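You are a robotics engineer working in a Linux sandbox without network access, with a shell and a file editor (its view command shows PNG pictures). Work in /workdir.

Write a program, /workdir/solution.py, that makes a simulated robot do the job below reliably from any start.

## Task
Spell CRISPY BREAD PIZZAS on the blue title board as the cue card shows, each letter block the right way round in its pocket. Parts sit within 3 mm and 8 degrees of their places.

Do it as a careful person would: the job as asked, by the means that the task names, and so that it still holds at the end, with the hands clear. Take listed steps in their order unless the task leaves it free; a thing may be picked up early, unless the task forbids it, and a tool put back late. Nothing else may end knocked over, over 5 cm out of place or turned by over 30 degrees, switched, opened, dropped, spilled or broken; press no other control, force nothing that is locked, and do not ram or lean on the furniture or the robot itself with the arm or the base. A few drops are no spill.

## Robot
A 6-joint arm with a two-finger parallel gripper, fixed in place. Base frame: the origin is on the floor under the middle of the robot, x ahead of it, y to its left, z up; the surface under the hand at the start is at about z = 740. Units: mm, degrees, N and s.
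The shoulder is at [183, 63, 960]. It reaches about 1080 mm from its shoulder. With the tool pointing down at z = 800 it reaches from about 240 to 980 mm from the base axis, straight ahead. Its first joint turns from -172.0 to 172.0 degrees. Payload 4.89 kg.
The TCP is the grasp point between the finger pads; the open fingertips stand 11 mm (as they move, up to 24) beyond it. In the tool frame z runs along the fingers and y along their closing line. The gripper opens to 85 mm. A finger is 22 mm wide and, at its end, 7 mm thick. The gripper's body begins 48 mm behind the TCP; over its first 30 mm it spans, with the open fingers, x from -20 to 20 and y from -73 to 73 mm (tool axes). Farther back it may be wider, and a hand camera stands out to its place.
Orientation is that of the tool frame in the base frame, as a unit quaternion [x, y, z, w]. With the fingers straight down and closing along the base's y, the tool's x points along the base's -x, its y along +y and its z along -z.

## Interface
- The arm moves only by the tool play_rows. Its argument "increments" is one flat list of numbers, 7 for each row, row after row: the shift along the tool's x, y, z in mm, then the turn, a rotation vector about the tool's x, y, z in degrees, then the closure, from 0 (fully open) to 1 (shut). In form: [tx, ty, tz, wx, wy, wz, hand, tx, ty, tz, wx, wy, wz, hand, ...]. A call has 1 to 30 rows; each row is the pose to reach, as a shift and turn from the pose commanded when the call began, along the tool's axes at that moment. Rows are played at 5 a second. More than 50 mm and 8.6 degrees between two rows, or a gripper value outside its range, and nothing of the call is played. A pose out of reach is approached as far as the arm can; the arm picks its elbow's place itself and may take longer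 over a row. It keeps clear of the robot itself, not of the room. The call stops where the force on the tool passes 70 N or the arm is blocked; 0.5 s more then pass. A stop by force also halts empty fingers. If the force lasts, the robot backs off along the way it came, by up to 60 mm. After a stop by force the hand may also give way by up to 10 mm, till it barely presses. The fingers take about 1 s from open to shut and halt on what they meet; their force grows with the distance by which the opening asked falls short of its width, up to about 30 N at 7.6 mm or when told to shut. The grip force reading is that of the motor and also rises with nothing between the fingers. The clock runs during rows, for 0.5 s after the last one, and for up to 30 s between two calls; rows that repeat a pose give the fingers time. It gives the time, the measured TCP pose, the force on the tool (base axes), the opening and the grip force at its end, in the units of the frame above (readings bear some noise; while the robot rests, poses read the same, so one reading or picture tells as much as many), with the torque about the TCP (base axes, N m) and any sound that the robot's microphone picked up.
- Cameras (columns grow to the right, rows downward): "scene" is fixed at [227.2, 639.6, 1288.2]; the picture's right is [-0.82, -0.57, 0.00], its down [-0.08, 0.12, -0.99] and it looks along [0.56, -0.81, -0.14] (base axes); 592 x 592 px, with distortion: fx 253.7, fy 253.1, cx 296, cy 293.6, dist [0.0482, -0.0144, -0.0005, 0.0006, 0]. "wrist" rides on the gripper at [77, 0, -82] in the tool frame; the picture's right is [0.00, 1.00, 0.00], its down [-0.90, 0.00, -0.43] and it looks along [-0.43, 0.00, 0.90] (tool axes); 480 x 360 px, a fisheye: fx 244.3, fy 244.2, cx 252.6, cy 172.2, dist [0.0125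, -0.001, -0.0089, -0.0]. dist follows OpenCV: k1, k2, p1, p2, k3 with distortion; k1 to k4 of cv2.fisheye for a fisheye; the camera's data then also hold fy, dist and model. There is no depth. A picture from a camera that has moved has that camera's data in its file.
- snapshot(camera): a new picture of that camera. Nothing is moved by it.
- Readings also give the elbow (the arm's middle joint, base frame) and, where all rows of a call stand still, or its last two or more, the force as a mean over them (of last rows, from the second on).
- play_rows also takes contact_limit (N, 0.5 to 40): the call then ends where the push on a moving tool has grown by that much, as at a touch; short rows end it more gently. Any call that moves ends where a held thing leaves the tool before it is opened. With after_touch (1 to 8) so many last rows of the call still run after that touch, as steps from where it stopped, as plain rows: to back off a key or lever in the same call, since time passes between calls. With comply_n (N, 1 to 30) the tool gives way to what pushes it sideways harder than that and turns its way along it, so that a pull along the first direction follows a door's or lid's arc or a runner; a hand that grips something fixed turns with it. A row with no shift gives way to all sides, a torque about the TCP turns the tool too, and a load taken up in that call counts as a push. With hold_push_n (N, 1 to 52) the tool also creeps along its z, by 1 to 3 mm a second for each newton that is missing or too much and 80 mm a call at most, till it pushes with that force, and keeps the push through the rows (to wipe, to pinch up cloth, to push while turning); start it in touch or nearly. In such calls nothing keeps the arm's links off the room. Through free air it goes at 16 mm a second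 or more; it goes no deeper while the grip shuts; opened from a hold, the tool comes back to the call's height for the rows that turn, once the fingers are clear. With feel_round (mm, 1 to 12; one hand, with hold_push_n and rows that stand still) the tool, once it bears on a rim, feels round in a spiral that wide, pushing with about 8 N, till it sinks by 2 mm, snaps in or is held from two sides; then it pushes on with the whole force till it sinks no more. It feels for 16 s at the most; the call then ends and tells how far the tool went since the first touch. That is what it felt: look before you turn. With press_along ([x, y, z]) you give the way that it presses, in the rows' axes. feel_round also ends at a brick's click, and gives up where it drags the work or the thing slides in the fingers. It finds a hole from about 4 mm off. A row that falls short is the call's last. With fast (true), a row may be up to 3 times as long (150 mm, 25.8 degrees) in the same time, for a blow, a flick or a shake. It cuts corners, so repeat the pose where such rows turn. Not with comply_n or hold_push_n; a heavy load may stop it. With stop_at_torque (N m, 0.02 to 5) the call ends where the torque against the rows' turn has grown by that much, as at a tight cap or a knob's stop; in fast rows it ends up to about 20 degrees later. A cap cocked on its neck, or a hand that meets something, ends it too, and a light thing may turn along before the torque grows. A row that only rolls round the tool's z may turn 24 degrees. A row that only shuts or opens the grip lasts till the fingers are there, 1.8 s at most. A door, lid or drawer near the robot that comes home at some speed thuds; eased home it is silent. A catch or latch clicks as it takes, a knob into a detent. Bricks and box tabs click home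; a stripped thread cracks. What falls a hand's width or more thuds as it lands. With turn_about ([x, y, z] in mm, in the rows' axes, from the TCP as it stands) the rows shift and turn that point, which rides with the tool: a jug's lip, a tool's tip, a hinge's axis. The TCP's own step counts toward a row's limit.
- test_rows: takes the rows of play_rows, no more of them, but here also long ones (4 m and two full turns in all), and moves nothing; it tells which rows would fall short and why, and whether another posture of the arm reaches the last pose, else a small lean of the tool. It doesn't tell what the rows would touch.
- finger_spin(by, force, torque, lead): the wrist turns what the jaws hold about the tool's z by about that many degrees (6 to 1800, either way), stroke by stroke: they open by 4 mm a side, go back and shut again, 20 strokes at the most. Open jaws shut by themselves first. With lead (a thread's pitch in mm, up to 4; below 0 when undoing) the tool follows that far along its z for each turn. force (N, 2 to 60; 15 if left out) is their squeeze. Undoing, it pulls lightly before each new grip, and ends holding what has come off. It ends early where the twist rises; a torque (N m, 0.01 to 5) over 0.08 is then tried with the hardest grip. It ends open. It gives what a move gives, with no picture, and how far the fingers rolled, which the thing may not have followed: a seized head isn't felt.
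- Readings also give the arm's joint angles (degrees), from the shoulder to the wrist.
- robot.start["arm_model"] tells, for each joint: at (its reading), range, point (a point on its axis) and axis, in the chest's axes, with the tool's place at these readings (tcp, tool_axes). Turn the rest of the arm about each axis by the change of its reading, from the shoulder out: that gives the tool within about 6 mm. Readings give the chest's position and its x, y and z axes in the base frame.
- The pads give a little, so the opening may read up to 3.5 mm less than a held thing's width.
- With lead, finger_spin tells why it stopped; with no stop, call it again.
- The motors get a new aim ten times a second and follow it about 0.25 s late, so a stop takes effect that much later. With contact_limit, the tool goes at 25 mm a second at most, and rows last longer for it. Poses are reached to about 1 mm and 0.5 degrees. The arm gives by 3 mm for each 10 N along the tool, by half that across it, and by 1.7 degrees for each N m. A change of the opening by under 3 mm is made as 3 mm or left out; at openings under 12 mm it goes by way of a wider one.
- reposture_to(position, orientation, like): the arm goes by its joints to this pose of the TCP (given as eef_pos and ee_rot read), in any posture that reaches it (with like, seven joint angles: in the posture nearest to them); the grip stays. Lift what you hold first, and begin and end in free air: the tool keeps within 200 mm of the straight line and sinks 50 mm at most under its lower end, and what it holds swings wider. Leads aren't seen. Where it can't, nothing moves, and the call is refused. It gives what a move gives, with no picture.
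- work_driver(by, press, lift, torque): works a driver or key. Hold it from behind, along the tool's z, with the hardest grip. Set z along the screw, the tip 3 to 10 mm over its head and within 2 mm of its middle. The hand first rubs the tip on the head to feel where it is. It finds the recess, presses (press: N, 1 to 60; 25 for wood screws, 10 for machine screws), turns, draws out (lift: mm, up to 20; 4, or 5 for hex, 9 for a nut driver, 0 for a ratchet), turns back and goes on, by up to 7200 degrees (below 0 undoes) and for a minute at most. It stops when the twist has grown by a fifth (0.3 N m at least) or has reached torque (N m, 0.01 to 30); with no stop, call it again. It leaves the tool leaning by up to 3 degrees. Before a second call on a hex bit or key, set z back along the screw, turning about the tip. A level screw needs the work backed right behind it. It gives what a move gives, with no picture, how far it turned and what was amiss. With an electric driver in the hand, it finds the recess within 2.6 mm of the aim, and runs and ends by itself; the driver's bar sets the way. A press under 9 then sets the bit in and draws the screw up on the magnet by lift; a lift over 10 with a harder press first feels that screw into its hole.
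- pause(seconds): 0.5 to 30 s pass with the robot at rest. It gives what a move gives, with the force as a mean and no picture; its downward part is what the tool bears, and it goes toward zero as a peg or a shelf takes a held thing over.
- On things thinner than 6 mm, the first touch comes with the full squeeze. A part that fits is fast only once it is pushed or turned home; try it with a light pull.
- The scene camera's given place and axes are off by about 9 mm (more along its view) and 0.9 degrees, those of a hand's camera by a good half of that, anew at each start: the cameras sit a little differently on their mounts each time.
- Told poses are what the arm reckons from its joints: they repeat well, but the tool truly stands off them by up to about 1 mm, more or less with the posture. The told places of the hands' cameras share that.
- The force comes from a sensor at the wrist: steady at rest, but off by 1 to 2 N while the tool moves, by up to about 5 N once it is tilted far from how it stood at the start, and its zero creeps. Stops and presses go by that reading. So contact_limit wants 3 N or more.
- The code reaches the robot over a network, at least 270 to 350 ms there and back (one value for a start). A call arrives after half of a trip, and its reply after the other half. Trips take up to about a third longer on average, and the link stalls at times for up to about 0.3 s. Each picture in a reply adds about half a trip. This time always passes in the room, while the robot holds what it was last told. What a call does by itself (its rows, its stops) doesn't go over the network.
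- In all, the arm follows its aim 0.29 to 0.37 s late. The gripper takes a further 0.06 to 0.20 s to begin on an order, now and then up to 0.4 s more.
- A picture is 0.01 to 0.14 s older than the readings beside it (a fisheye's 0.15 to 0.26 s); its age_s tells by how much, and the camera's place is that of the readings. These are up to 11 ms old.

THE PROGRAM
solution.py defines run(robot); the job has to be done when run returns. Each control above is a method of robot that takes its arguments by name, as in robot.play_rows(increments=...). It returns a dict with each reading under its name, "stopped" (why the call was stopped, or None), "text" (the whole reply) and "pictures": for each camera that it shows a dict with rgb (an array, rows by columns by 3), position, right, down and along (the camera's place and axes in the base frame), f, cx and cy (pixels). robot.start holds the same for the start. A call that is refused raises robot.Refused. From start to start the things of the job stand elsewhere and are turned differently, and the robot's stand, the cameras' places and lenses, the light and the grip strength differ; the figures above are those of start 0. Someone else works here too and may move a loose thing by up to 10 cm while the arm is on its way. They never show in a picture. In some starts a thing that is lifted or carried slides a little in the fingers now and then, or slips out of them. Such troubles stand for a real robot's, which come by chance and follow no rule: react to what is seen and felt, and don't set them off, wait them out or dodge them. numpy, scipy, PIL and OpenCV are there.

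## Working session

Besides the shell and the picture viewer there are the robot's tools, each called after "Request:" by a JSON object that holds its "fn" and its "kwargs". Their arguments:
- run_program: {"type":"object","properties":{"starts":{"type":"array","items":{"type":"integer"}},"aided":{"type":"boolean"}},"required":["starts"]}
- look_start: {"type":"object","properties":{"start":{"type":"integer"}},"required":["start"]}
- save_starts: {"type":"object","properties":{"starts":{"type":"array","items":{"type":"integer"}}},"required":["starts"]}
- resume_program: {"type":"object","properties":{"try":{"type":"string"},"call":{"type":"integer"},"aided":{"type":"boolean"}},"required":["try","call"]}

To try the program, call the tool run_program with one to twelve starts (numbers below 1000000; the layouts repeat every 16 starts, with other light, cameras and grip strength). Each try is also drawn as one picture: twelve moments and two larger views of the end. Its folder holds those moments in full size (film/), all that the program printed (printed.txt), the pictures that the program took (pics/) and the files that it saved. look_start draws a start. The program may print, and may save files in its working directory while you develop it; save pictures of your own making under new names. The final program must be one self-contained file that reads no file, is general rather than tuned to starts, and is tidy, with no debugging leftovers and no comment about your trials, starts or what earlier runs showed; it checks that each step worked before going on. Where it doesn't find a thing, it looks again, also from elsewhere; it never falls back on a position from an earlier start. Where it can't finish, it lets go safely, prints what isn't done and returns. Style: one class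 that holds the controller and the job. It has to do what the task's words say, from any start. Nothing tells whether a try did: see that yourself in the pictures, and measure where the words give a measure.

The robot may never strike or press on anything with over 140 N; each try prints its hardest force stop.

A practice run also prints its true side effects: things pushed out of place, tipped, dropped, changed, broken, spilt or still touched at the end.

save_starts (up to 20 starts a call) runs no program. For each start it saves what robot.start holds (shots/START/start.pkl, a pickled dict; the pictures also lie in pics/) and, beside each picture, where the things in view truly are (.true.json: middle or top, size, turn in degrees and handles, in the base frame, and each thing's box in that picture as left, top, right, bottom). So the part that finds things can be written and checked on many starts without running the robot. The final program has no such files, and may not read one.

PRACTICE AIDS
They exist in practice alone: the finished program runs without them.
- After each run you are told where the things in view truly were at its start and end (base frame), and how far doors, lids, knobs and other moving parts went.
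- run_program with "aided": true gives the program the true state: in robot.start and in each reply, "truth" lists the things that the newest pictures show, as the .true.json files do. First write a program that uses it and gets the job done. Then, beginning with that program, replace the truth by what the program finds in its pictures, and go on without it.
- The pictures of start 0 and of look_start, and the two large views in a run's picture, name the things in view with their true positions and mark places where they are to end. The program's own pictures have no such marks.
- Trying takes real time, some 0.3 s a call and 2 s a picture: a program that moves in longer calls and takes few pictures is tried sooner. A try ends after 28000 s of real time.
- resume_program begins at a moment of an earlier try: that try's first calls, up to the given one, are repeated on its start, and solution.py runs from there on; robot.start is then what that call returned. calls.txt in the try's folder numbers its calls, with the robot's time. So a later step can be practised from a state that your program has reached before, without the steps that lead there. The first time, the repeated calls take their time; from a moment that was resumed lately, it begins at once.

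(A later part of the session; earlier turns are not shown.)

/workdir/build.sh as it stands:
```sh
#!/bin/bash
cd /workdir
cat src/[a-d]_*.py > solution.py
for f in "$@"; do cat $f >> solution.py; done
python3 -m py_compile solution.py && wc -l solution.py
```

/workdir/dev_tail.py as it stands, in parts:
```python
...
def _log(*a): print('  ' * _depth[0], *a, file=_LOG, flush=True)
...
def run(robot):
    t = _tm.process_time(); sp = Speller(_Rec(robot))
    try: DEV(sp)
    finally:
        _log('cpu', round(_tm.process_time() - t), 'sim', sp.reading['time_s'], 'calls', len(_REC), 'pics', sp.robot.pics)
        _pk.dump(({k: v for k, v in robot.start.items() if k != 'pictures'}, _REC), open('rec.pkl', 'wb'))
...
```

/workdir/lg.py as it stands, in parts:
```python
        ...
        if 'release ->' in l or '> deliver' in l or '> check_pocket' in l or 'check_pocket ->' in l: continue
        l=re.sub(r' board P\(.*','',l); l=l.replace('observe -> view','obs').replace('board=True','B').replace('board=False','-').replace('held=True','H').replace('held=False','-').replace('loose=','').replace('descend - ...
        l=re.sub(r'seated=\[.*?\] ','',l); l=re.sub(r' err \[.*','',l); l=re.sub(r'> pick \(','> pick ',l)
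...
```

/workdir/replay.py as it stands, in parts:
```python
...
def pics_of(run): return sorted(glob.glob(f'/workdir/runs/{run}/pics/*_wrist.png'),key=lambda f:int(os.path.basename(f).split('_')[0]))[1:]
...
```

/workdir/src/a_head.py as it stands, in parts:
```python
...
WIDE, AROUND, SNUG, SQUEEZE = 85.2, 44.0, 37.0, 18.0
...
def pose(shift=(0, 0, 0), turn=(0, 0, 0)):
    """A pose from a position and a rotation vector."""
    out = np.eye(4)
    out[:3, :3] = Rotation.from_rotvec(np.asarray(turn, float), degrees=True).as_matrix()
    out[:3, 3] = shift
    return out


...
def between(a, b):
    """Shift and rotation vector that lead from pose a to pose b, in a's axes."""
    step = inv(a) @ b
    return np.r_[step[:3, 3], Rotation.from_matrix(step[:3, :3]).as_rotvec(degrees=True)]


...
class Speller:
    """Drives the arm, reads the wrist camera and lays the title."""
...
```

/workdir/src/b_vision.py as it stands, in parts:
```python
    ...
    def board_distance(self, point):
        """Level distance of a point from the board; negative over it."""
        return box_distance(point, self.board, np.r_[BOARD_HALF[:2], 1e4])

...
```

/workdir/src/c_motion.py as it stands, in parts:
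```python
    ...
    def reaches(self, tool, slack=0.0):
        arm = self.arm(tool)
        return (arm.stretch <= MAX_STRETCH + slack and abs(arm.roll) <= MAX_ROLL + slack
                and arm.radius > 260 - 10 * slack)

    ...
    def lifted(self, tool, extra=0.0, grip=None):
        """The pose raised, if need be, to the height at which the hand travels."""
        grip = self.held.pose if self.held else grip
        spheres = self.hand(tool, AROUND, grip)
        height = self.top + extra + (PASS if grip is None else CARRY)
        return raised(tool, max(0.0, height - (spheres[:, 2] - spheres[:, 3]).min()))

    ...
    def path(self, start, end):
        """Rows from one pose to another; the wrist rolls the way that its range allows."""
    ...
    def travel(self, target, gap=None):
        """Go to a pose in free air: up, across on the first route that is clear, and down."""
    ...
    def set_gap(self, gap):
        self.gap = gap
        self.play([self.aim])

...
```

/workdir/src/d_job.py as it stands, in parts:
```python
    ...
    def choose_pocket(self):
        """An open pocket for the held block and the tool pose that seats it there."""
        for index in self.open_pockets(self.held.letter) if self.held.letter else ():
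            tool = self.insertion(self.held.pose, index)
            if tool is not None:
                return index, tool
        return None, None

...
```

Request:
{"fn": "run_program", "kwargs": {"starts": [29,30], "aided": true}}

```text
start 29: the program ran to its end; ended at 348 s after 146 calls; force stops 0; side effects: none; picture: runs/010_start29/film.png
truly, at the start (base frame, mm): blue title board middle [665.0, -230.0, 751.0], turned -85.0 degrees; letter c block middle [652.0, 43.0, 753.0], turned -163.0 degrees; letter r block middle [701.0, -578.0, 753.0], turned -171.0 degrees; letter i block middle [710.0, 83.0, 753.0], turned -90.0 degrees; letter s block middle [692.0, -458.0, 753.0], turned -165.0 degrees; letter p block middle [637.0, -555.0, 753.0], turned -94.0 degrees; letter y block middle [816.0, -449.0, 753.0], turned -177.0 degrees; letter b block middle [595.0, 4.0, 753.0], turned -85.0 degrees; letter r block middle [587.0, 67.0, 753.0], turned -4.0 degrees; letter e block middle [775.0, 59.0, 753.0], turned 178.0 degrees; letter a block middle [756.0, -481.0, 753.0], turned -81.0 degrees; letter d block middle [660.0, -16.0, 753.0], turned -82.0 degrees; letter p block middle [645.0, 103.0, 753.0], turned -72.0 degrees; letter i block middle [825.0, -568.0, 753.0], turned -2.0 degrees; letter z block middle [632.0, -491.0, 753.0], turned -165.0 degrees; letter z block middle [718.0, 19.0, 753.0], turned 12.0 degrees
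truly, at the end (base frame, mm): blue title board middle [665.0, -230.0, 751.0], turned -85.0 degrees; letter c block middle [652.0, 43.0, 753.0], turned -163.0 degrees; letter r block middle [701.0, -578.0, 753.0], turned -171.0 degrees; letter i block middle [710.0, 83.0, 753.0], turned -90.0 degrees; letter p block middle [637.0, -555.0, 753.0], turned -94.0 degrees; letter b block middle [595.0, 4.0, 753.0], turned -85.0 degrees; letter r block middle [700.0, -169.0, 765.0], turned -86.0 degrees; letter e block middle [775.0, 59.0, 753.0], turned 178.0 degrees; letter d block middle [660.0, -16.0, 753.0], turned -82.0 degrees; letter p block middle [645.0, 103.0, 753.0], turned -72.0 degrees; letter z block middle [592.0, -217.0, 765.0], turned -84.0 degrees; letter z block middle [718.0, 19.0, 753.0], turned 12.0 degrees; letter a block middle [697.0, -518.0, 753.0], turned 172.0 degrees; first letter tray middle [683.0, 47.0, 745.0], turned -83.0 degrees; letter t block middle [783.0, -1.0, 753.0], turned -2.0 degrees; second letter tray middle [727.0, -516.0, 745.0], turned -86.0 degrees

start 30: the program crashed; ended at 198 s after 89 calls; force stops 0; side effects: none; picture: runs/010_start30/film.png
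truly, at the start (base frame, mm): blue title board middle [759.0, -182.0, 751.0], turned -87.0 degrees; letter c block middle [741.0, 89.0, 753.0], turned -175.0 degrees; letter r block middle [787.0, -515.0, 753.0], turned 178.0 degrees; letter i block middle [806.0, 115.0, 753.0], turned -103.0 degrees; letter s block middle [800.0, -396.0, 753.0], turned -176.0 degrees; letter p block middle [728.0, -480.0, 753.0], turned -104.0 degrees; letter y block middle [924.0, -410.0, 753.0], turned 172.0 degrees; letter b block middle [676.0, 63.0, 753.0], turned -98.0 degrees; letter r block middle [682.0, 127.0, 753.0], turned -16.0 degrees; letter e block middle [864.0, 78.0, 753.0], turned 166.0 degrees; letter a block middle [859.0, -430.0, 753.0], turned -92.0 degrees; letter d block middle [735.0, 30.0, 753.0], turned -94.0 degrees; letter p block middle [747.0, 149.0, 753.0], turned -84.0 degrees; letter i block middle [910.0, -529.0, 753.0], turned -13.0 degrees; letter z block middle [736.0, -416.0, 753.0], turned -176.0 degrees; letter z block middle [800.0, 52.0, 753.0], turned -1.0 degrees
truly, at the end (base frame, mm): blue title board middle [700.0, -196.0, 751.0], turned -84.0 degrees; letter c block middle [741.0, 89.0, 753.0], turned -175.0 degrees; letter r block middle [787.0, -515.0, 753.0], turned 178.0 degrees; letter i block middle [806.0, 115.0, 753.0], turned -103.0 degrees; letter s block middle [800.0, -396.0, 753.0], turned -176.0 degrees; letter p block middle [728.0, -480.0, 753.0], turned -104.0 degrees; letter y block middle [924.0, -410.0, 753.0], turned 172.0 degrees; letter b block middle [678.0, -123.0, 765.0], turned -85.0 degrees; letter r block middle [682.0, 127.0, 753.0], turned -16.0 degrees; letter e block middle [864.0, 78.0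, 753.0], turned 166.0 degrees; letter a block middle [859.0, -430.0, 753.0], turned -92.0 degrees; letter d block middle [735.0, 30.0, 753.0], turned -94.0 degrees; letter p block middle [747.0, 149.0, 753.0], turned -84.0 degrees; letter i block middle [910.0, -529.0, 753.0], turned -13.0 degrees; letter z block middle [736.0, -416.0, 753.0], turned -176.0 degrees; letter z block middle [800.0, 52.0, 753.0], turned -1.0 degrees
Traceback (most recent call last):
  File "solution.py", line 1439, in run
    try: DEV(sp)
         ~~~^^^^
  File "solution.py", line 1469, in DEV
    for a in axes: b = flip(sp, b, a, spot)
                       ~~~~^^^^^^^^^^^^^^^^
  File "solution.py", line 1462, in flip
    raise RuntimeError('no flip')
RuntimeError: no flip
```

```bash
cd /workdir && for r in 010_start29 010_start30; do echo == $r; sed -n '13,200p' runs/$r/log.txt | sed 's/ board P.*//; s/observe -> view//; s/ F \[.*//; s/board=//; s/held=//' | cut -c1-200; done
```

```text
== 010_start29
 search -> True 
 (False False seated=[] loose=RB) pic 12 call 28
 look_closely -> R:P([588.2  67.7 752.7] y-3.6 t0.0) 
 descend -> None err [ 0.5  0.2 -0.5]
 descend -> 4.7 err [ 0.4 -0.2  4.7]
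 release -> R:P([506.4  47.7 753.4] y3.3 t89.9) 
 SPOILED R:P([506.4  47.7 753.4] y3.3 t89.9)
 > search ()
   (False False seated=[] loose=B) pic 13 call 38
   (False False seated=[] loose=ICBP) pic 14 call 40
   (False False seated=[] loose=PICBD) pic 15 call 43
   note_blank -> None:P([508.3  48.2 755.3] y111.4 t90.0) 
 search -> True 
 MINE (None:P([508.3  48.2 755.3] y111.4 t90.0)) set()
 plan_grip -> grip(side 270 pitch 50 gap 44 z 23.0 room 8.7) 
 > pick (None:P([508.3  48.2 755.3] y111.4 t90.0), grip(side 270 pitch 50 gap 44 z 23.0 room 8.7))
   (False False seated=[] loose=) pic 16 call 45
   note_blank -> None:P([508.2  48.3 755. ] y112.4 t90.5) 
   look_closely -> None:P([508.2  48.3 755. ] y112.4 t90.5) 
   plan_grip -> grip(side 90 pitch 50 gap 44 z 23.0 room 3.3) 
   descend -> None err [0.1 0.3 0.3]
 > deliver ()
   > set_down ()
     (False True seated=[] loose=) pic 17 call 53 held R [-3.  -0.3 -0.7  0.1 50.   0.1]
     (False True seated=[] loose=DBCP) pic 18 call 55 held R [-2.6  0.6 -1.2 -0.1 50.  -0.2]
     descend -> 9.0 err [0.3 0.  9. ]
     release -> R:P([500.3  36.  747.7] y-85.0 t0.3) 
 MINE (R:P([500.3  36.  747.7] y-85.0 t0.3)) set()
 plan_grip -> grip(side 180 pitch 0 gap 44 z 23.0 room 9.0) 
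 > pick (R:P([500.3  36.  747.7] y-85.0 t0.3), grip(side 180 pitch 0 gap 44 z 23.0 room 9.0))
   (False False seated=[] loose=DBCR) pic 19 call 60
   look_closely -> R:P([500.3  35.4 748.7] y-84.9 t0.0) 
   plan_grip -> grip(side 180 pitch 0 gap 44 z 23.0 room 10.1) 
   descend -> None err [-0.1 -0.4 -0.6]
 > deliver ()
   (True True seated=[] loose=) pic 20 call 65 held R [-1.2  0.5  0.5 -0.  -0.  -0.5]
   descend -> 5.6 err [0.2 0.7 5.6]
   FEEL [-0.3  1.1  3.1]  it sank and bears agai
   release -> R:P([ 700.  -167.2  764.7] y-86.3 t0.4) 
   (True False seated=[1] loose=) pic 21 call 70
 MINE () {1}
 (False False seated=[] loose=ZPA) pic 22 call 72
 look_closely -> Z:P([ 633.5 -490.4  752.7] y-165.2 t0.0) 
 descend -> None err [ 0.2  0.2 -0.4]
 descend -> 7.7 err [ 0.6 -0.   7.7]
 release -> Z:P([ 548.6 -492.   756.4] y-143.2 t90.0) 
 descend -> None err [-0.4 -0.3  0.3]
 descend -> 6.3 err [-0.4  0.1  6.3]
 release -> Z:P([ 547.6 -491.8  749. ] y64.9 t180.0) 
 SPOILED Z:P([ 547.6 -491.8  749. ] y64.9 t180.0)
 > search ()
   (False False seated=[] loose=SAASRP) pic 23 call 91
   (False False seated=[] loose=P) pic 24 call 93
   (False False seated=[] loose=AAPS) pic 25 call 96
   note_blank -> None:P([ 549.4 -489.6  749.5] y64.5 t179.6) 
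 search -> True 
 MINE (None:P([ 549.4 -489.6  749.5] y64.5 t179.6)) {1}
 plan_grip -> grip(side 90 pitch 140 gap 44 z 23.0 room 2.8) 
 > pick (None:P([ 549.4 -489.6  749.5] y64.5 t179.6), grip(side 90 pitch 140 gap 44 z 23.0 room 2.8))
   (False False seated=[] loose=) pic 26 call 98
   note_blank -> None:P([ 548.9 -489.8  748.8] y64.0 t179.0) 
   look_closely -> None:P([ 548.9 -489.8  748.8] y64.0 t179.0) 
   plan_grip -> grip(side 270 pitch 140 gap 44 z 23.0 room 2.9) 
   descend -> None err [ 0.5 -0.4 -0.3]
 > deliver ()
   > set_down ()
     (False False seated=[] loose=) pic 27 call 106 held None [   0.5    0.    -0.3  104.1 -104.1  -37.9]
     descend -> 10.7 err [ 0.5 -0.2 10.7]
     release -> None:P([ 542.5 -498.2  755.4] y-55.1 t90.1) 
 MINE (None:P([ 542.5 -498.2  755.4] y-55.1 t90.1)) {1}
 plan_grip -> grip(side 90 pitch 50 gap 44 z 23.0 room 8.7) 
 > pick (None:P([ 542.5 -498.2  755.4] y-55.1 t90.1), grip(side 90 pitch 50 gap 44 z 23.0 room 8.7))
   (False False seated=[] loose=P) pic 28 call 112
   note_blank -> None:P([ 543.1 -497.5  754.9] y124.8 t90.5) 
   look_closely -> None:P([ 543.1 -497.5  754.9] y124.8 t90.5) 
   plan_grip -> grip(side 90 pitch 50 gap 44 z 23.0 room 8.8) 
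   descend -> None err [-0.2 -0.5  0.3]
 > deliver ()
   > set_down ()
     (False False seated=[] loose=) pic 29 call 120 held None [ -0.5   0.    0.1  39.  -39.  -83.7]
     descend -> 10.0 err [ 0.1 -0.3 10. ]
     release -> None:P([ 530.1 -456.3  754.7] y-84.9 t90.0) 
 MINE (None:P([ 530.1 -456.3  754.7] y-84.9 t90.0)) {1}
 plan_grip -> grip(side 90 pitch 50 gap 44 z 23.0 room 8.8) 
 > pick (None:P([ 530.1 -456.3  754.7] y-84.9 t90.0), grip(side 90 pitch 50 gap 44 z 23.0 room 8.8))
   (False False seated=[] loose=) pic 30 call 125
   note_blank -> None:P([ 532.  -456.   754.5] y95.5 t91.2) 
   look_closely -> None:P([ 532.  -456.   754.5] y95.5 t91.2) 
   plan_grip -> grip(side 270 pitch 45 gap 44 z 23.0 room 7.5) 
   descend -> None err [ 0.3  0.  -0.4]
 > deliver ()
   > set_down ()
     (False False seated=[] loose=) pic 31 call 131 held None [  0.3   0.    0.   35.2 -35.2 -84.9]
     descend -> 11.9 err [-0.7  0.1 11.9]
     release -> None:P([ 547.4 -455.9  750.7] y5.1 t0.2) 
 MINE (None:P([ 547.4 -455.9  750.7] y5.1 t0.2)) {1}
 plan_grip -> grip(side 180 pitch 0 gap 44 z 23.0 room 10.1) 
 > pick (None:P([ 547.4 -455.9  750.7] y5.1 t0.2), grip(side 180 pitch 0 gap 44 z 23.0 room 10.1))
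   (False False seated=[] loose=PZ) pic 32 call 136
   look_closely -> Z:P([ 547.5 -455.2  748.7] y4.4 t0.0) 
   plan_grip -> grip(side 180 pitch 0 gap 44 z 23.0 room 10.1) 
   descend -> None err [0.5 0.2 0.5]
 > deliver ()
   (True True seated=[] loose=) pic 33 call 142 held Z [-1.8  0.5 -0.6 -0.  -0.  -0.6]
   descend -> 2.4 err [-0.1  0.4  2.4]
   release -> Z:P([ 592.5 -215.6  764.6] y-84.7 t0.1) 
   (True False seated=[13] loose=) pic 34 call 146
 MINE () {1, 13}
 cpu 7 sim 347.5 calls 146 pics 34
== 010_start30
 > search ()
   fit_card -> True P([ 983.7 -150.   822.7] y-88.5 t60.0)
   (True False seated=[] loose=) pic 15 call 39
   (False False seated=[] loose=BRDCPZITEK) pic 16 call 41
   (False False seated=[] loose=PZRASSAIO) pic 17 call 43
   (False False seated=[] loose=ZITEK) pic 18 call 45
   (False False seated=[] loose=RASSAIOY) pic 19 call 47
 search -> True 
 (False False seated=[] loose=BRZ) pic 20 call 49
 look_closely -> B:P([677.   62.3 752.7] y-97.7 t0.0) 
 descend -> None err [ 0.3 -0.3  0.3]
 descend -> 7.0 err [ 0.2 -0.1  7. ]
 release -> B:P([590.2  59.8 755.7] y-73.0 t89.9) 
 SPOILED B:P([590.2  59.8 755.7] y-73.0 t89.9)
 > search ()
   (False False seated=[] loose=RD) pic 21 call 59
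   (False False seated=[] loose=DICPR) pic 22 call 61
   (False False seated=[] loose=RICZD) pic 23 call 64
   note_blank -> None:P([590.1  59.6 754.7] y107.1 t90.3) 
 search -> True 
 MINE (None:P([590.1  59.6 754.7] y107.1 t90.3)) set()
 plan_grip -> grip(side 270 pitch 50 gap 44 z 23.0 room 8.7) 
 > pick (None:P([590.1  59.6 754.7] y107.1 t90.3), grip(side 270 pitch 50 gap 44 z 23.0 room 8.7))
   (False False seated=[] loose=B) pic 24 call 66
   look_closely -> B:P([590.9  60.2 754.5] y-72.6 t90.6) 
   plan_grip -> grip(side 90 pitch 50 gap 44 z 23.0 room 8.0) 
   descend -> None err [ 0.2 -0.1  0.2]
 > deliver ()
   > set_down ()
     (False True seated=[] loose=) pic 25 call 72 held B [  1.1   0.    1.8  38.6 -39.3 -82.8]
     descend -> 10.2 err [ 0.2  0.3 10.2]
     release -> B:P([548.1  36.3 748.9] y-84.5 t0.3) 
 MINE (B:P([548.1  36.3 748.9] y-84.5 t0.3)) set()
 plan_grip -> grip(side 180 pitch 0 gap 44 z 23.0 room 10.1) 
 > pick (B:P([548.1  36.3 748.9] y-84.5 t0.3), grip(side 180 pitch 0 gap 44 z 23.0 room 10.1))
   (False False seated=[] loose=DB) pic 26 call 77
   look_closely -> B:P([546.   36.3 748.7] y-85.2 t0.0) 
   plan_grip -> grip(side 180 pitch 0 gap 44 z 23.0 room 10.1) 
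   descend -> None err [-0.1 -0.   0.1]
 > deliver ()
   (True True seated=[] loose=) pic 27 call 82 held B [-1.2 -0.2 -0.2 -0.   0.  -0.3]
   descend -> 5.6 err [-0.4  0.7  5.6]
   FEEL [-1.5  0.9  3.5]  it sank and bears agai
   release -> B:P([ 677.4 -121.7  764.3] y-84.7 t0.7) 
   (True False seated=[6] loose=) pic 28 call 87
 MINE () {6}
 (False False seated=[] loose=PZ) pic 29 call 89
 look_closely -> P:P([ 728.8 -480.7  752.7] y-104.6 t0.0) 
 cpu 6 sim 197.5 calls 89 pics 29
```

```bash
cd /workdir && cat > dev_drop.py <<'EOF'


_hover0 = Speller.hover; _drops = [0]
def _hover(self):
    index, tool = self.choose_pocket()
    if index is not None and _drops[0] < 9 and _rng.random() < 0.42:
        _drops[0] += 1
        poses = self.path(self.aim, self.lifted(tool))
        if poses:
            d = np.array([self.board_distance(p[:3, 3]) for p in poses])
            k = _rng.choice(len(poses), p=(w := np.where(d < 15, 2.5, 1.0)) / w.sum())
            where = pose([*_rng.uniform(-12, 12, 2), 0]) @ poses[k]
            if self.reaches(where):
                self.travel(where); _log('DROP', self.held.letter, where[:3, 3], between(self.board, where)[:2])
                self.held, self.lost = None, where[:3, 3]; self.set_gap(AROUND)
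                raise RuntimeError('dropped on purpose')
    return _hover0(self)
Speller.hover = _hover
def DEV(sp):
    global _rng
    _rng = np.random.default_rng(int(abs(sp.reading['eef_pos'][0]) * 10)); sp.run()
EOF
./build.sh dev_tail.py dev_drop.py
```

```text
1468 solution.py
```

Request:
{"fn": "run_program", "kwargs": {"starts": [21,26,28,34], "aided": true}}

```text
start 21: the program ran to its end; ended at 1030 s after 481 calls; force stops 0; side effects: none; picture: runs/011_start21/film.png
truly, at the start (base frame, mm): blue title board middle [761.0, -119.0, 751.0], turned -96.0 degrees; letter c block middle [758.0, 153.0, 753.0], turned -172.0 degrees; letter r block middle [667.0, -473.0, 753.0], turned 161.0 degrees; letter i block middle [821.0, 183.0, 753.0], turned -100.0 degrees; letter s block middle [714.0, -363.0, 753.0], turned 168.0 degrees; letter p block middle [621.0, -423.0, 753.0], turned -121.0 degrees; letter y block middle [828.0, -411.0, 753.0], turned 156.0 degrees; letter b block middle [694.0, 123.0, 753.0], turned -94.0 degrees; letter r block middle [697.0, 187.0, 753.0], turned -13.0 degrees; letter e block middle [881.0, 149.0, 753.0], turned 169.0 degrees; letter a block middle [760.0, -413.0, 753.0], turned -108.0 degrees; letter d block middle [755.0, 93.0, 753.0], turned -91.0 degrees; letter p block middle [760.0, 213.0, 753.0], turned -81.0 degrees; letter i block middle [781.0, -522.0, 753.0], turned -30.0 degrees; letter z block middle [646.0, -364.0, 753.0], turned 167.0 degrees; letter z block middle [818.0, 119.0, 753.0], turned 3.0 degrees
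truly, at the end (base frame, mm): blue title board middle [761.0, -121.0, 751.0], turned -95.0 degrees; letter c block middle [810.0, -30.0, 765.0], turned -96.0 degrees; letter r block middle [748.0, -82.0, 765.0], turned -94.0 degrees; letter i block middle [802.0, -106.0, 765.0], turned -95.0 degrees; letter s block middle [800.0, -144.0, 765.0], turned -95.0 degrees; letter p block middle [796.0, -181.0, 765.0], turned -95.0 degrees; letter y block middle [793.0, -218.0, 765.0], turned -95.0 degrees; letter b block middle [751.0, -43.0, 765.0], turned -95.0 degrees; letter r block middle [807.0, -68.0, 765.0], turned -95.0 degrees; letter e block middle [745.0, -120.0, 765.0], turned -95.0 degrees; letter a block middle [742.0, -157.0, 765.0], turned -95.0 degrees; letter d block middle [738.0, -195.0, 765.0], turned -95.0 degrees; letter p block middle [697.0, -20.0, 765.0], turned -95.0 degrees; letter i block middle [695.0, -58.0, 765.0], turned -95.0 degrees; letter z block middle [688.0, -134.0, 765.0], turned -95.0 degrees; letter z block middle [690.0, -96.0, 765.0], turned -96.0 degrees
Setback: dropped on purpose
Setback: dropped on purpose
Setback: dropped on purpose
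Setback: dropped on purpose
Setback: dropped on purpose
Setback: dropped on purpose
Setback: dropped on purpose
Setback: dropped on purpose
Setback: dropped on purpose
The title is laid.

start 26: the program ran to its end; ended at 744 s after 354 calls; force stops 0; side effects: none; picture: runs/011_start26/film.png
truly, at the start (base frame, mm): blue title board middle [687.0, -126.0, 751.0], turned -95.0 degrees; letter c block middle [579.0, 147.0, 753.0], turned -174.0 degrees; letter r block middle [680.0, -457.0, 753.0], turned -177.0 degrees; letter i block middle [643.0, 174.0, 753.0], turned -102.0 degrees; letter s block middle [683.0, -337.0, 753.0], turned -171.0 degrees; letter p block middle [619.0, -428.0, 753.0], turned -99.0 degrees; letter y block middle [807.0, -340.0, 753.0], turned 177.0 degrees; letter b block middle [515.0, 120.0, 753.0], turned -97.0 degrees; letter r block middle [519.0, 184.0, 753.0], turned -15.0 degrees; letter e block middle [702.0, 138.0, 753.0], turned 167.0 degrees; letter a block middle [744.0, -367.0, 753.0], turned -86.0 degrees; letter d block middle [574.0, 87.0, 753.0], turned -93.0 degrees; letter p block middle [583.0, 207.0, 753.0], turned -83.0 degrees; letter i block middle [804.0, -460.0, 753.0], turned -8.0 degrees; letter z block middle [620.0, -364.0, 753.0], turned -171.0 degrees; letter z block middle [638.0, 111.0, 753.0], turned 0.0 degrees
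truly, at the end (base frame, mm): blue title board middle [685.0, -129.0, 751.0], turned -94.0 degrees; letter c block middle [731.0, -37.0, 765.0], turned -94.0 degrees; letter r block middle [672.0, -89.0, 765.0], turned -95.0 degrees; letter i block middle [726.0, -113.0, 765.0], turned -94.0 degrees; letter s block middle [723.0, -151.0, 765.0], turned -94.0 degrees; letter p block middle [721.0, -188.0, 765.0], turned -94.0 degrees; letter y block middle [718.0, -227.0, 765.0], turned -95.0 degrees; letter b block middle [675.0, -52.0, 765.0], turned -94.0 degrees; letter r block middle [729.0, -75.0, 765.0], turned -94.0 degrees; letter e block middle [668.0, -128.0, 765.0], turned -94.0 degrees; letter a block middle [666.0, -165.0, 765.0], turned -93.0 degrees; letter d block middle [663.0, -203.0, 765.0], turned -93.0 degrees; letter p block middle [620.0, -30.0, 765.0], turned -94.0 degrees; letter i block middle [617.0, -67.0, 765.0], turned -95.0 degrees; letter z block middle [612.0, -143.0, 765.0], turned -94.0 degrees; letter z block middle [615.0, -104.0, 765.0], turned -95.0 degrees
Setback: dropped on purpose
Setback: dropped on purpose
Setback: dropped on purpose
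Setback: dropped on purpose
Setback: the grip on block P failed
Setback: dropped on purpose
Setback: dropped on purpose
Setback: dropped on purpose
Setback: dropped on purpose
The title is laid.

start 28: the program ran to its end; ended at 1622 s after 714 calls; force stops 0; side effects: none; picture: runs/011_start28/film.png
truly, at the start (base frame, mm): blue title board middle [641.0, -63.0, 751.0], turned -93.0 degrees; letter c block middle [671.0, 193.0, 753.0], turned -170.0 degrees; letter r block middle [582.0, -413.0, 753.0], turned -171.0 degrees; letter i block middle [732.0, 226.0, 753.0], turned -97.0 degrees; letter s block middle [572.0, -294.0, 753.0], turned -165.0 degrees; letter p block middle [518.0, -390.0, 753.0], turned -93.0 degrees; letter y block middle [696.0, -284.0, 753.0], turned -177.0 degrees; letter b block middle [609.0, 161.0, 753.0], turned -92.0 degrees; letter r block middle [608.0, 225.0, 753.0], turned -11.0 degrees; letter e block middle [795.0, 194.0, 753.0], turned 172.0 degrees; letter a block middle [636.0, -317.0, 753.0], turned -81.0 degrees; letter d block middle [671.0, 133.0, 753.0], turned -88.0 degrees; letter p block middle [670.0, 253.0, 753.0], turned -79.0 degrees; letter i block middle [705.0, -403.0, 753.0], turned -2.0 degrees; letter z block middle [513.0, -326.0, 753.0], turned -165.0 degrees; letter z block middle [733.0, 162.0, 753.0], turned 5.0 degrees
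truly, at the end (base frame, mm): blue title board middle [641.0, -63.0, 751.0], turned -93.0 degrees; letter c block middle [685.0, 29.0, 765.0], turned -93.0 degrees; letter r block middle [628.0, -25.0, 765.0], turned -92.0 degrees; letter i block middle [682.0, -47.0, 765.0], turned -93.0 degrees; letter s block middle [680.0, -85.0, 765.0], turned -93.0 degrees; letter p block middle [574.0, 34.0, 765.0], turned -92.0 degrees; letter y block middle [676.0, -161.0, 765.0], turned -93.0 degrees; letter b block middle [629.0, 13.0, 765.0], turned -93.0 degrees; letter r block middle [684.0, -9.0, 765.0], turned -93.0 degrees; letter e block middle [625.0, -62.0, 765.0], turned -92.0 degrees; letter a block middle [623.0, -101.0, 765.0], turned -92.0 degrees; letter d block middle [621.0, -139.0, 765.0], turned -92.0 degrees; letter p block middle [678.0, -122.0, 765.0], turned -92.0 degrees; letter i block middle [572.0, -2.0, 765.0], turned -92.0 degrees; letter z block middle [568.0, -79.0, 765.0], turned -93.0 degrees; letter z block middle [571.0, -41.0, 765.0], turned -93.0 degrees
Setback: dropped on purpose
Setback: dropped on purpose
Setback: dropped on purpose
Setback: dropped on purpose
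Setback: dropped on purpose
Setback: dropped on purpose
Setback: dropped on purpose
Setback: dropped on purpose
Setback: dropped on purpose
The title is laid.

start 34: the program ran to its end; ended at 1043 s after 504 calls; force stops 0; side effects: none; picture: runs/011_start34/film.png
truly, at the start (base frame, mm): blue title board middle [671.0, -118.0, 751.0], turned 165.0 degrees; letter c block middle [694.0, 150.0, 753.0], turned -169.0 degrees; letter r block middle [651.0, -474.0, 753.0], turned 165.0 degrees; letter i block middle [756.0, 183.0, 753.0], turned -97.0 degrees; letter s block middle [691.0, -361.0, 753.0], turned 171.0 degrees; letter p block middle [602.0, -427.0, 753.0], turned -118.0 degrees; letter y block middle [808.0, -403.0, 753.0], turned 159.0 degrees; letter b block middle [633.0, 117.0, 753.0], turned -92.0 degrees; letter r block middle [632.0, 181.0, 753.0], turned -10.0 degrees; letter e block middle [818.0, 152.0, 753.0], turned 172.0 degrees; letter a block middle [740.0, -408.0, 753.0], turned -105.0 degrees; letter d block middle [695.0, 90.0, 753.0], turned -88.0 degrees; letter p block middle [694.0, 210.0, 753.0], turned -78.0 degrees; letter i block middle [768.0, -516.0, 753.0], turned -26.0 degrees; letter z block middle [624.0, -367.0, 753.0], turned 171.0 degrees; letter z block middle [757.0, 119.0, 753.0], turned 5.0 degrees
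truly, at the end (base frame, mm): blue title board middle [671.0, -118.0, 751.0], turned 165.0 degrees; letter c block middle [751.0, -182.0, 765.0], turned 165.0 degrees; letter r block middle [715.0, -171.0, 765.0], turned 166.0 degrees; letter i block middle [745.0, -63.0, 765.0], turned 166.0 degrees; letter s block middle [642.0, -151.0, 765.0], turned 165.0 degrees; letter p block middle [605.0, -141.0, 765.0], turned 165.0 degrees; letter y block middle [568.0, -131.0, 765.0], turned 165.0 degrees; letter b block middle [748.0, -122.0, 765.0], turned 164.0 degrees; letter r block middle [711.0, -113.0, 765.0], turned 165.0 degrees; letter e block middle [675.0, -102.0, 765.0], turned 165.0 degrees; letter a block middle [638.0, -92.0, 765.0], turned 165.0 degrees; letter d block middle [602.0, -83.0, 765.0], turned 165.0 degrees; letter p block middle [781.0, -73.0, 765.0], turned 165.0 degrees; letter i block middle [679.0, -161.0, 765.0], turned 165.0 degrees; letter z block middle [671.0, -43.0, 765.0], turned 164.0 degrees; letter z block middle [708.0, -53.0, 765.0], turned 165.0 degrees
Setback: dropped on purpose
Setback: dropped on purpose
Setback: dropped on purpose
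Setback: dropped on purpose
Setback: dropped on purpose
Setback: dropped on purpose
Setback: dropped on purpose
Setback: dropped on purpose
Setback: the grip on block Z failed
Setback: dropped on purpose
The title is laid.
```

```bash
cd /workdir && cat > lg2.py <<'EOF'
"""Very compact log: one token per step."""
import sys,re
for d in sys.argv[1:]:
    print('=====',d); out=''; n=0
    for l in open(f'runs/{d}/log.txt'):
        l=l.strip()
        if m:=re.match(r'> pick \((\w+):P\(\[\s*(\S+)\s+(\S+)\s+(\S+)\s*\] y\S+ t(\S+?)\)',l):
            plain=abs(float(m[4])-753)<1 and float(m[5])<1
            out+=' '+m[1]+('' if plain else '(%.0f,%.0f,%.0f t%.0f)'%tuple(map(float,m.group(2,3,4,5))))
        elif l.startswith('FEEL'): out+='~' if 'sank' in l else '~!'+l[-24:]
        elif l.startswith('DROP'): out+='\n'+re.sub(r'\s+',' ',l)
        elif l.startswith('STOP'): out+=' ['+l[:60]+']'
        elif l.startswith('> search'): out+=' search'
        elif l.startswith('search ->'): out+='=%s'%l[10]
        elif l.startswith('> set_down'): out+=' down'
        elif l.startswith('> find_board'): out+=' FB'
        elif l.startswith('> check_pocket'): out+=' c'
        elif l.startswith('> inspect'): out+=' INSPECT'
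        elif l.startswith('note_blank'): out+='b' if l.endswith('None') else 'B'
        elif l.startswith('look_closely -> None') and 'P(' not in l: out+='?'
        elif l.startswith('!') and 'purpose' not in l: out+=' '+l[:70]
        elif m:=re.match(r'observe.*pic (\d+)',l):
            n=int(m[1]); out+='.' if n%10 else '.%d'%n
        elif l.startswith('cpu'): out+='\n'+l
    print(out)
EOF
python3 lg2.py 011_start21 011_start26 011_start28 011_start34
```

```text
===== 011_start21
 FB search..10.=T C..~. R..~. I..~.20 S... P..~. Y... B.30
DROP B [735.2 41. 817. ] [-158.7 -41.4] search...B=T None(712,30,751 t180).B down. None(614,49,750 t180).B down. None(614,60,756 t90). down. B(603,108,749 t0).40.~. R.
DROP R [ 717.5 -243. 817.5] [125.7 -31.5] search.=T R(718,-242,771 t0)... E.
DROP E [794. 4. 817.9] [-129.4 21.7] search..50.B=T None(782,72,760 t90).B down. None(608,42,749 t0).B down. None(596,30,755 t90). down. E(596,18,749 t0).
DROP E [ 716.2 -114.9 817.7] [ -3.8 -44.9] search.=T E(719,-114,771 t0).60.. A.
DROP A [ 753.4 -308.2 818.6] [185.2 10. ] search.=T A(778,-313,749 t0)... D.
DROP D [731.1 -92.6 817.4] [-27.4 -32.1] search..70.B=T None(708,-96,777 t90). down. D(597,-96,756 t90). down. D(554,-90,748 t0).
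DROP D [ 746.9 -197. 818.6] [75.1 -6.8] search.=T D(743,-196,769 t14).
DROP D [ 746.1 -206.2 818.7] [84.3 -6.7] search..80.B=T None(738,-196,774 t90).b.b.b? search...B=T None(738,-196,773 t90).b.b.90b? search...B=T None(738,-196,773 t90).b.B down.. D(590,-174,749 t0).
DROP D [ 731. -198.2 818.5] [ 77.8 -22.4] search.=T D(736,-194,772 t14).100.. P... I... Z..110. Z... A... S..~.120 INSPECT c. c. c. c.
cpu 30 sim 1029.7 calls 481 pics 124
===== 011_start26
 FB search..10.=T C.
DROP C [723.2 -27.8 818.4] [-99.8 28.5] search.=T C(723,-24,771 t0)... R... I.20
DROP I [733. -83.3 818.1] [-45.3 42.6] search.=T I(768,-95,771 t0)... S.
DROP S [ 704.8 -214.1 818.2] [87.3 24.5] search.=T S(705,-213,771 t0).
DROP S [ 707.4 -190.8 818.6] [63.9 25.2] search..=T S(721,-175,777 t76).30 down. S(506,-174,748 t0)... P. ! pick RuntimeError('the grip on block P failed') P.? P.
DROP P [ 676.2 -346.6 819.7] [221.7 6.2] search.=T P..40. Y.
DROP Y [ 741.6 -254. 817.8] [124.3 64.2] search.=T Y(759,-246,771 t0).
DROP Y [ 750.6 -230.4 818.9] [100.1 71.4] search.=T Y(751,-228,771 t0)... B..50. R..~. E..~. A..~.60 D..~. P... I.
DROP I [ 667.8 -189. 819.9] [ 62.6 -12.6] search..=T I(690,-189,780 t35).70..? I(701,-189,794 t90)...? I(690,-190,778 t36)...~. Z.80.. Z... A... S..90~. INSPECT c. c. c. c.
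cpu 22 sim 744.1 calls 354 pics 95
===== 011_start28
 FB search..10.=T C... R... I.
DROP I [717.3 84.8 817.3] [-151.6 69. ] search..20.B=T None(714,80,756 t90).B down. None(512,126,749 t0).B down. None(500,114,754 t90).
DROP I [578.3 52.9 820.5] [-113. -68.3] search...B=T None(588,52,775 t90).30b.b.B down. None(518,126,750 t0).B down. None(506,120,754 t90).B down. None(506,138,755 t90).B down..40 I(524,131,746 t0).
DROP I [555.2 107.6 817.4] [-166.4 -94.1] search...B=T None(476,117,754 t90).B down. I(452,90,745 t0).
DROP I [598.8 12. 817.6] [-73.1 -45.7] search.=T I(601,14,770 t0).
DROP I [632.3 -4.9 817.1] [-57.9 -11.5] search.50=T I(630,-5,770 t0)... S... P... Y.60
DROP Y [ 684.7 -284.2 817.2] [218.5 54.6] search...B=T None(678,-281,757 t90).B down. None(470,-210,750 t0).B down. None(470,-204,749 t180).B down. None(470,-168,755 t90).70B down. None(464,-186,750 t0).B down. None(464,-198,755 t90).B down. None(464,-216,750 t0).B down. None(464,-204,756 t90).B down. None(452,-210,750 t0).80B down. None(440,-216,754 t90).B down. None(440,-205,749 t0).B down. None(458,-204,756 t90).B down. None(458,-222,750 t0).B down. None(476,-216,755 t90).90B down. None(476,-222,750 t0).B down. None(463,-222,754 t90).B down. None(464,-204,750 t0).B down. None(471,-217,749 t180).B down. None(464,-204,755 t90).100B down. None(452,-210,750 t0).B down. None(458,-222,748 t180).B down. None(446,-228,755 t90). down. Y(440,-234,744 t0)...110 B.
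DROP B [609.5 56.5 816.7] [-118.1 -37.3] search.=T B(612,44,770 t0).
DROP B [626.2 38.5 817.3] [-100.9 -19.7] search.=T B(632,42,770 t0).
DROP B [617.8 20.3 817.6] [-82.3 -27.2] search.=T B(615,23,770 t0)... R.120.. E... A... D(672,148,760 t100)..130.? D... P... I...140 Z... Z..~. A... S.150.. INSPECT c. c. c. c.
cpu 33 sim 1622.1 calls 714 pics 156
===== 011_start34
 FB search..10...=T C.
DROP C [728. -16.1 817.9] [ -28.4 -113.4] search...B=T None(729,3,756 t90).B down. None(536,66,756 t90).20B down.. C.
DROP C [566.7 23.2 818.4] [ 137.6 -109.1] search...b.b..30b.b.b.b.b.b.b.b.b.b.40b.b.b.b.B=T None(462,26,756 t90). down. C(488,66,747 t0)... R.50.. I.
DROP I [ 681.6 -197.2 817.8] [-31.1 73.5] search.=T I(681,-195,771 t0)... S...60 P... Y... B(637,120,749 t0).
DROP B [692.4 -5.3 817.8] [ 8.8 -114.6] search...70B=T None(756,26,756 t90). down. B(536,66,749 t0)... R.
DROP R [697.6 -41.2 818.4] [ -5.6 -81.3] search..=T R(703,-50,775 t58). down.80 R(536,72,747 t0)... E... A... c.90 D.
DROP D [652.2 37. 817.8] [ 58.7 -144.9] search.=T D(667,26,749 t0)... P.
DROP P [703.1 157.4 818. ] [ 41.1 -274.4] search.=T P...100 I... Z. down. Z(536,120,749 t0).
DROP Z [649.8 -6.4 818.4] [ 49.6 -102.3] search.=T Z(718,10,749 t0). ! pick RuntimeError('the grip on block Z failed') Z(717,11,749 t0). down.110 Z(542,72,749 t0).
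DROP Z [662. -4.3 818.1] [ 38.4 -107.5] search...B=T None(667,12,750 t180).B down. None(542,72,749 t180).B down. None(548,90,756 t90).B down.120 None(555,84,750 t0)... Z... A..~. S.130.. INSPECT c. c. c. c. c.
cpu 29 sim 1042.4 calls 504 pics 137
```

```bash
cd /workdir && cat > crop.py <<'EOF'
import sys,glob,os,cv2,numpy as np, replay
run=sys.argv[1]; F=replay.pics_of(run); ims=[]
for n in map(int,sys.argv[2:]):
    im=cv2.imread(F[n-1])[70:290,130:370]; im=cv2.resize(im,None,fx=1.6,fy=1.6,interpolation=cv2.INTER_CUBIC); cv2.putText(im,str(n),(4,22),0,.8,(255,0,0),2); ims.append(im)
while len(ims)%4: ims.append(0*ims[0])
cv2.imwrite('m.png',np.vstack([np.hstack(ims[i:i+4]) for i in range(0,len(ims),4)]))
EOF
python3 crop.py 011_start28 64 65 66 67 68 69 70 71 72 73 74 75; awk '/pic 63 /,/pic 76 /' runs/011_start28/log.txt | grep "> pick\|release\|look_clo" | cut -c1-130
```

```text
 > pick (None:P([ 678.4 -281.4  756.9] y23.0 t90.1), grip(side 90 pitch 50 gap 44 z 23.0 room 6.4))
   look_closely -> None:P([ 679.  -279.8  757.4] y22.9 t90.2) 
     release -> None:P([ 470.1 -210.2  750.1] y-62.8 t0.0) 
 > pick (None:P([ 470.1 -210.2  750.1] y-62.8 t0.0), grip(side 180 pitch 0 gap 44 z 23.0 room 10.1))
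   look_closely -> None:P([ 469.4 -210.5  749. ] y27.2 t179.8) 
     release -> None:P([ 469.6 -203.7  749.1] y87.0 t179.9) 
 > pick (None:P([ 469.6 -203.7  749.1] y87.0 t179.9), grip(side 90 pitch 140 gap 44 z 23.0 room 2.8))
   look_closely -> None:P([ 469.  -204.3  748. ] y-3.0 t178.9) 
     release -> None:P([ 470.3 -168.3  754.9] y119.4 t90.1) 
 > pick (None:P([ 470.3 -168.3  754.9] y119.4 t90.1), grip(side 0 pitch 50 gap 44 z 23.0 room 8.8))
   look_closely -> None:P([ 470.2 -170.1  754.2] y-3.1 t89.9) 
     release -> None:P([ 464.1 -185.5  749.8] y-92.6 t0.2) 
 > pick (None:P([ 464.1 -185.5  749.8] y-92.6 t0.2), grip(side 180 pitch 0 gap 44 z 23.0 room 10.1))
   look_closely -> None:P([ 465.1 -185.6  748.9] y-3.0 t179.9) 
     release -> None:P([ 464.2 -197.8  755.3] y177.1 t89.8) 
 > pick (None:P([ 464.2 -197.8  755.3] y177.1 t89.8), grip(side 90 pitch 50 gap 44 z 23.0 room 8.8))
   look_closely -> None:P([ 464.2 -199.1  753. ] y-3.1 t90.7) 
     release -> None:P([ 464.  -216.   749.8] y-92.8 t0.2) 
 > pick (None:P([ 464.  -216.   749.8] y-92.8 t0.2), grip(side 180 pitch 0 gap 44 z 23.0 room 10.1))
```

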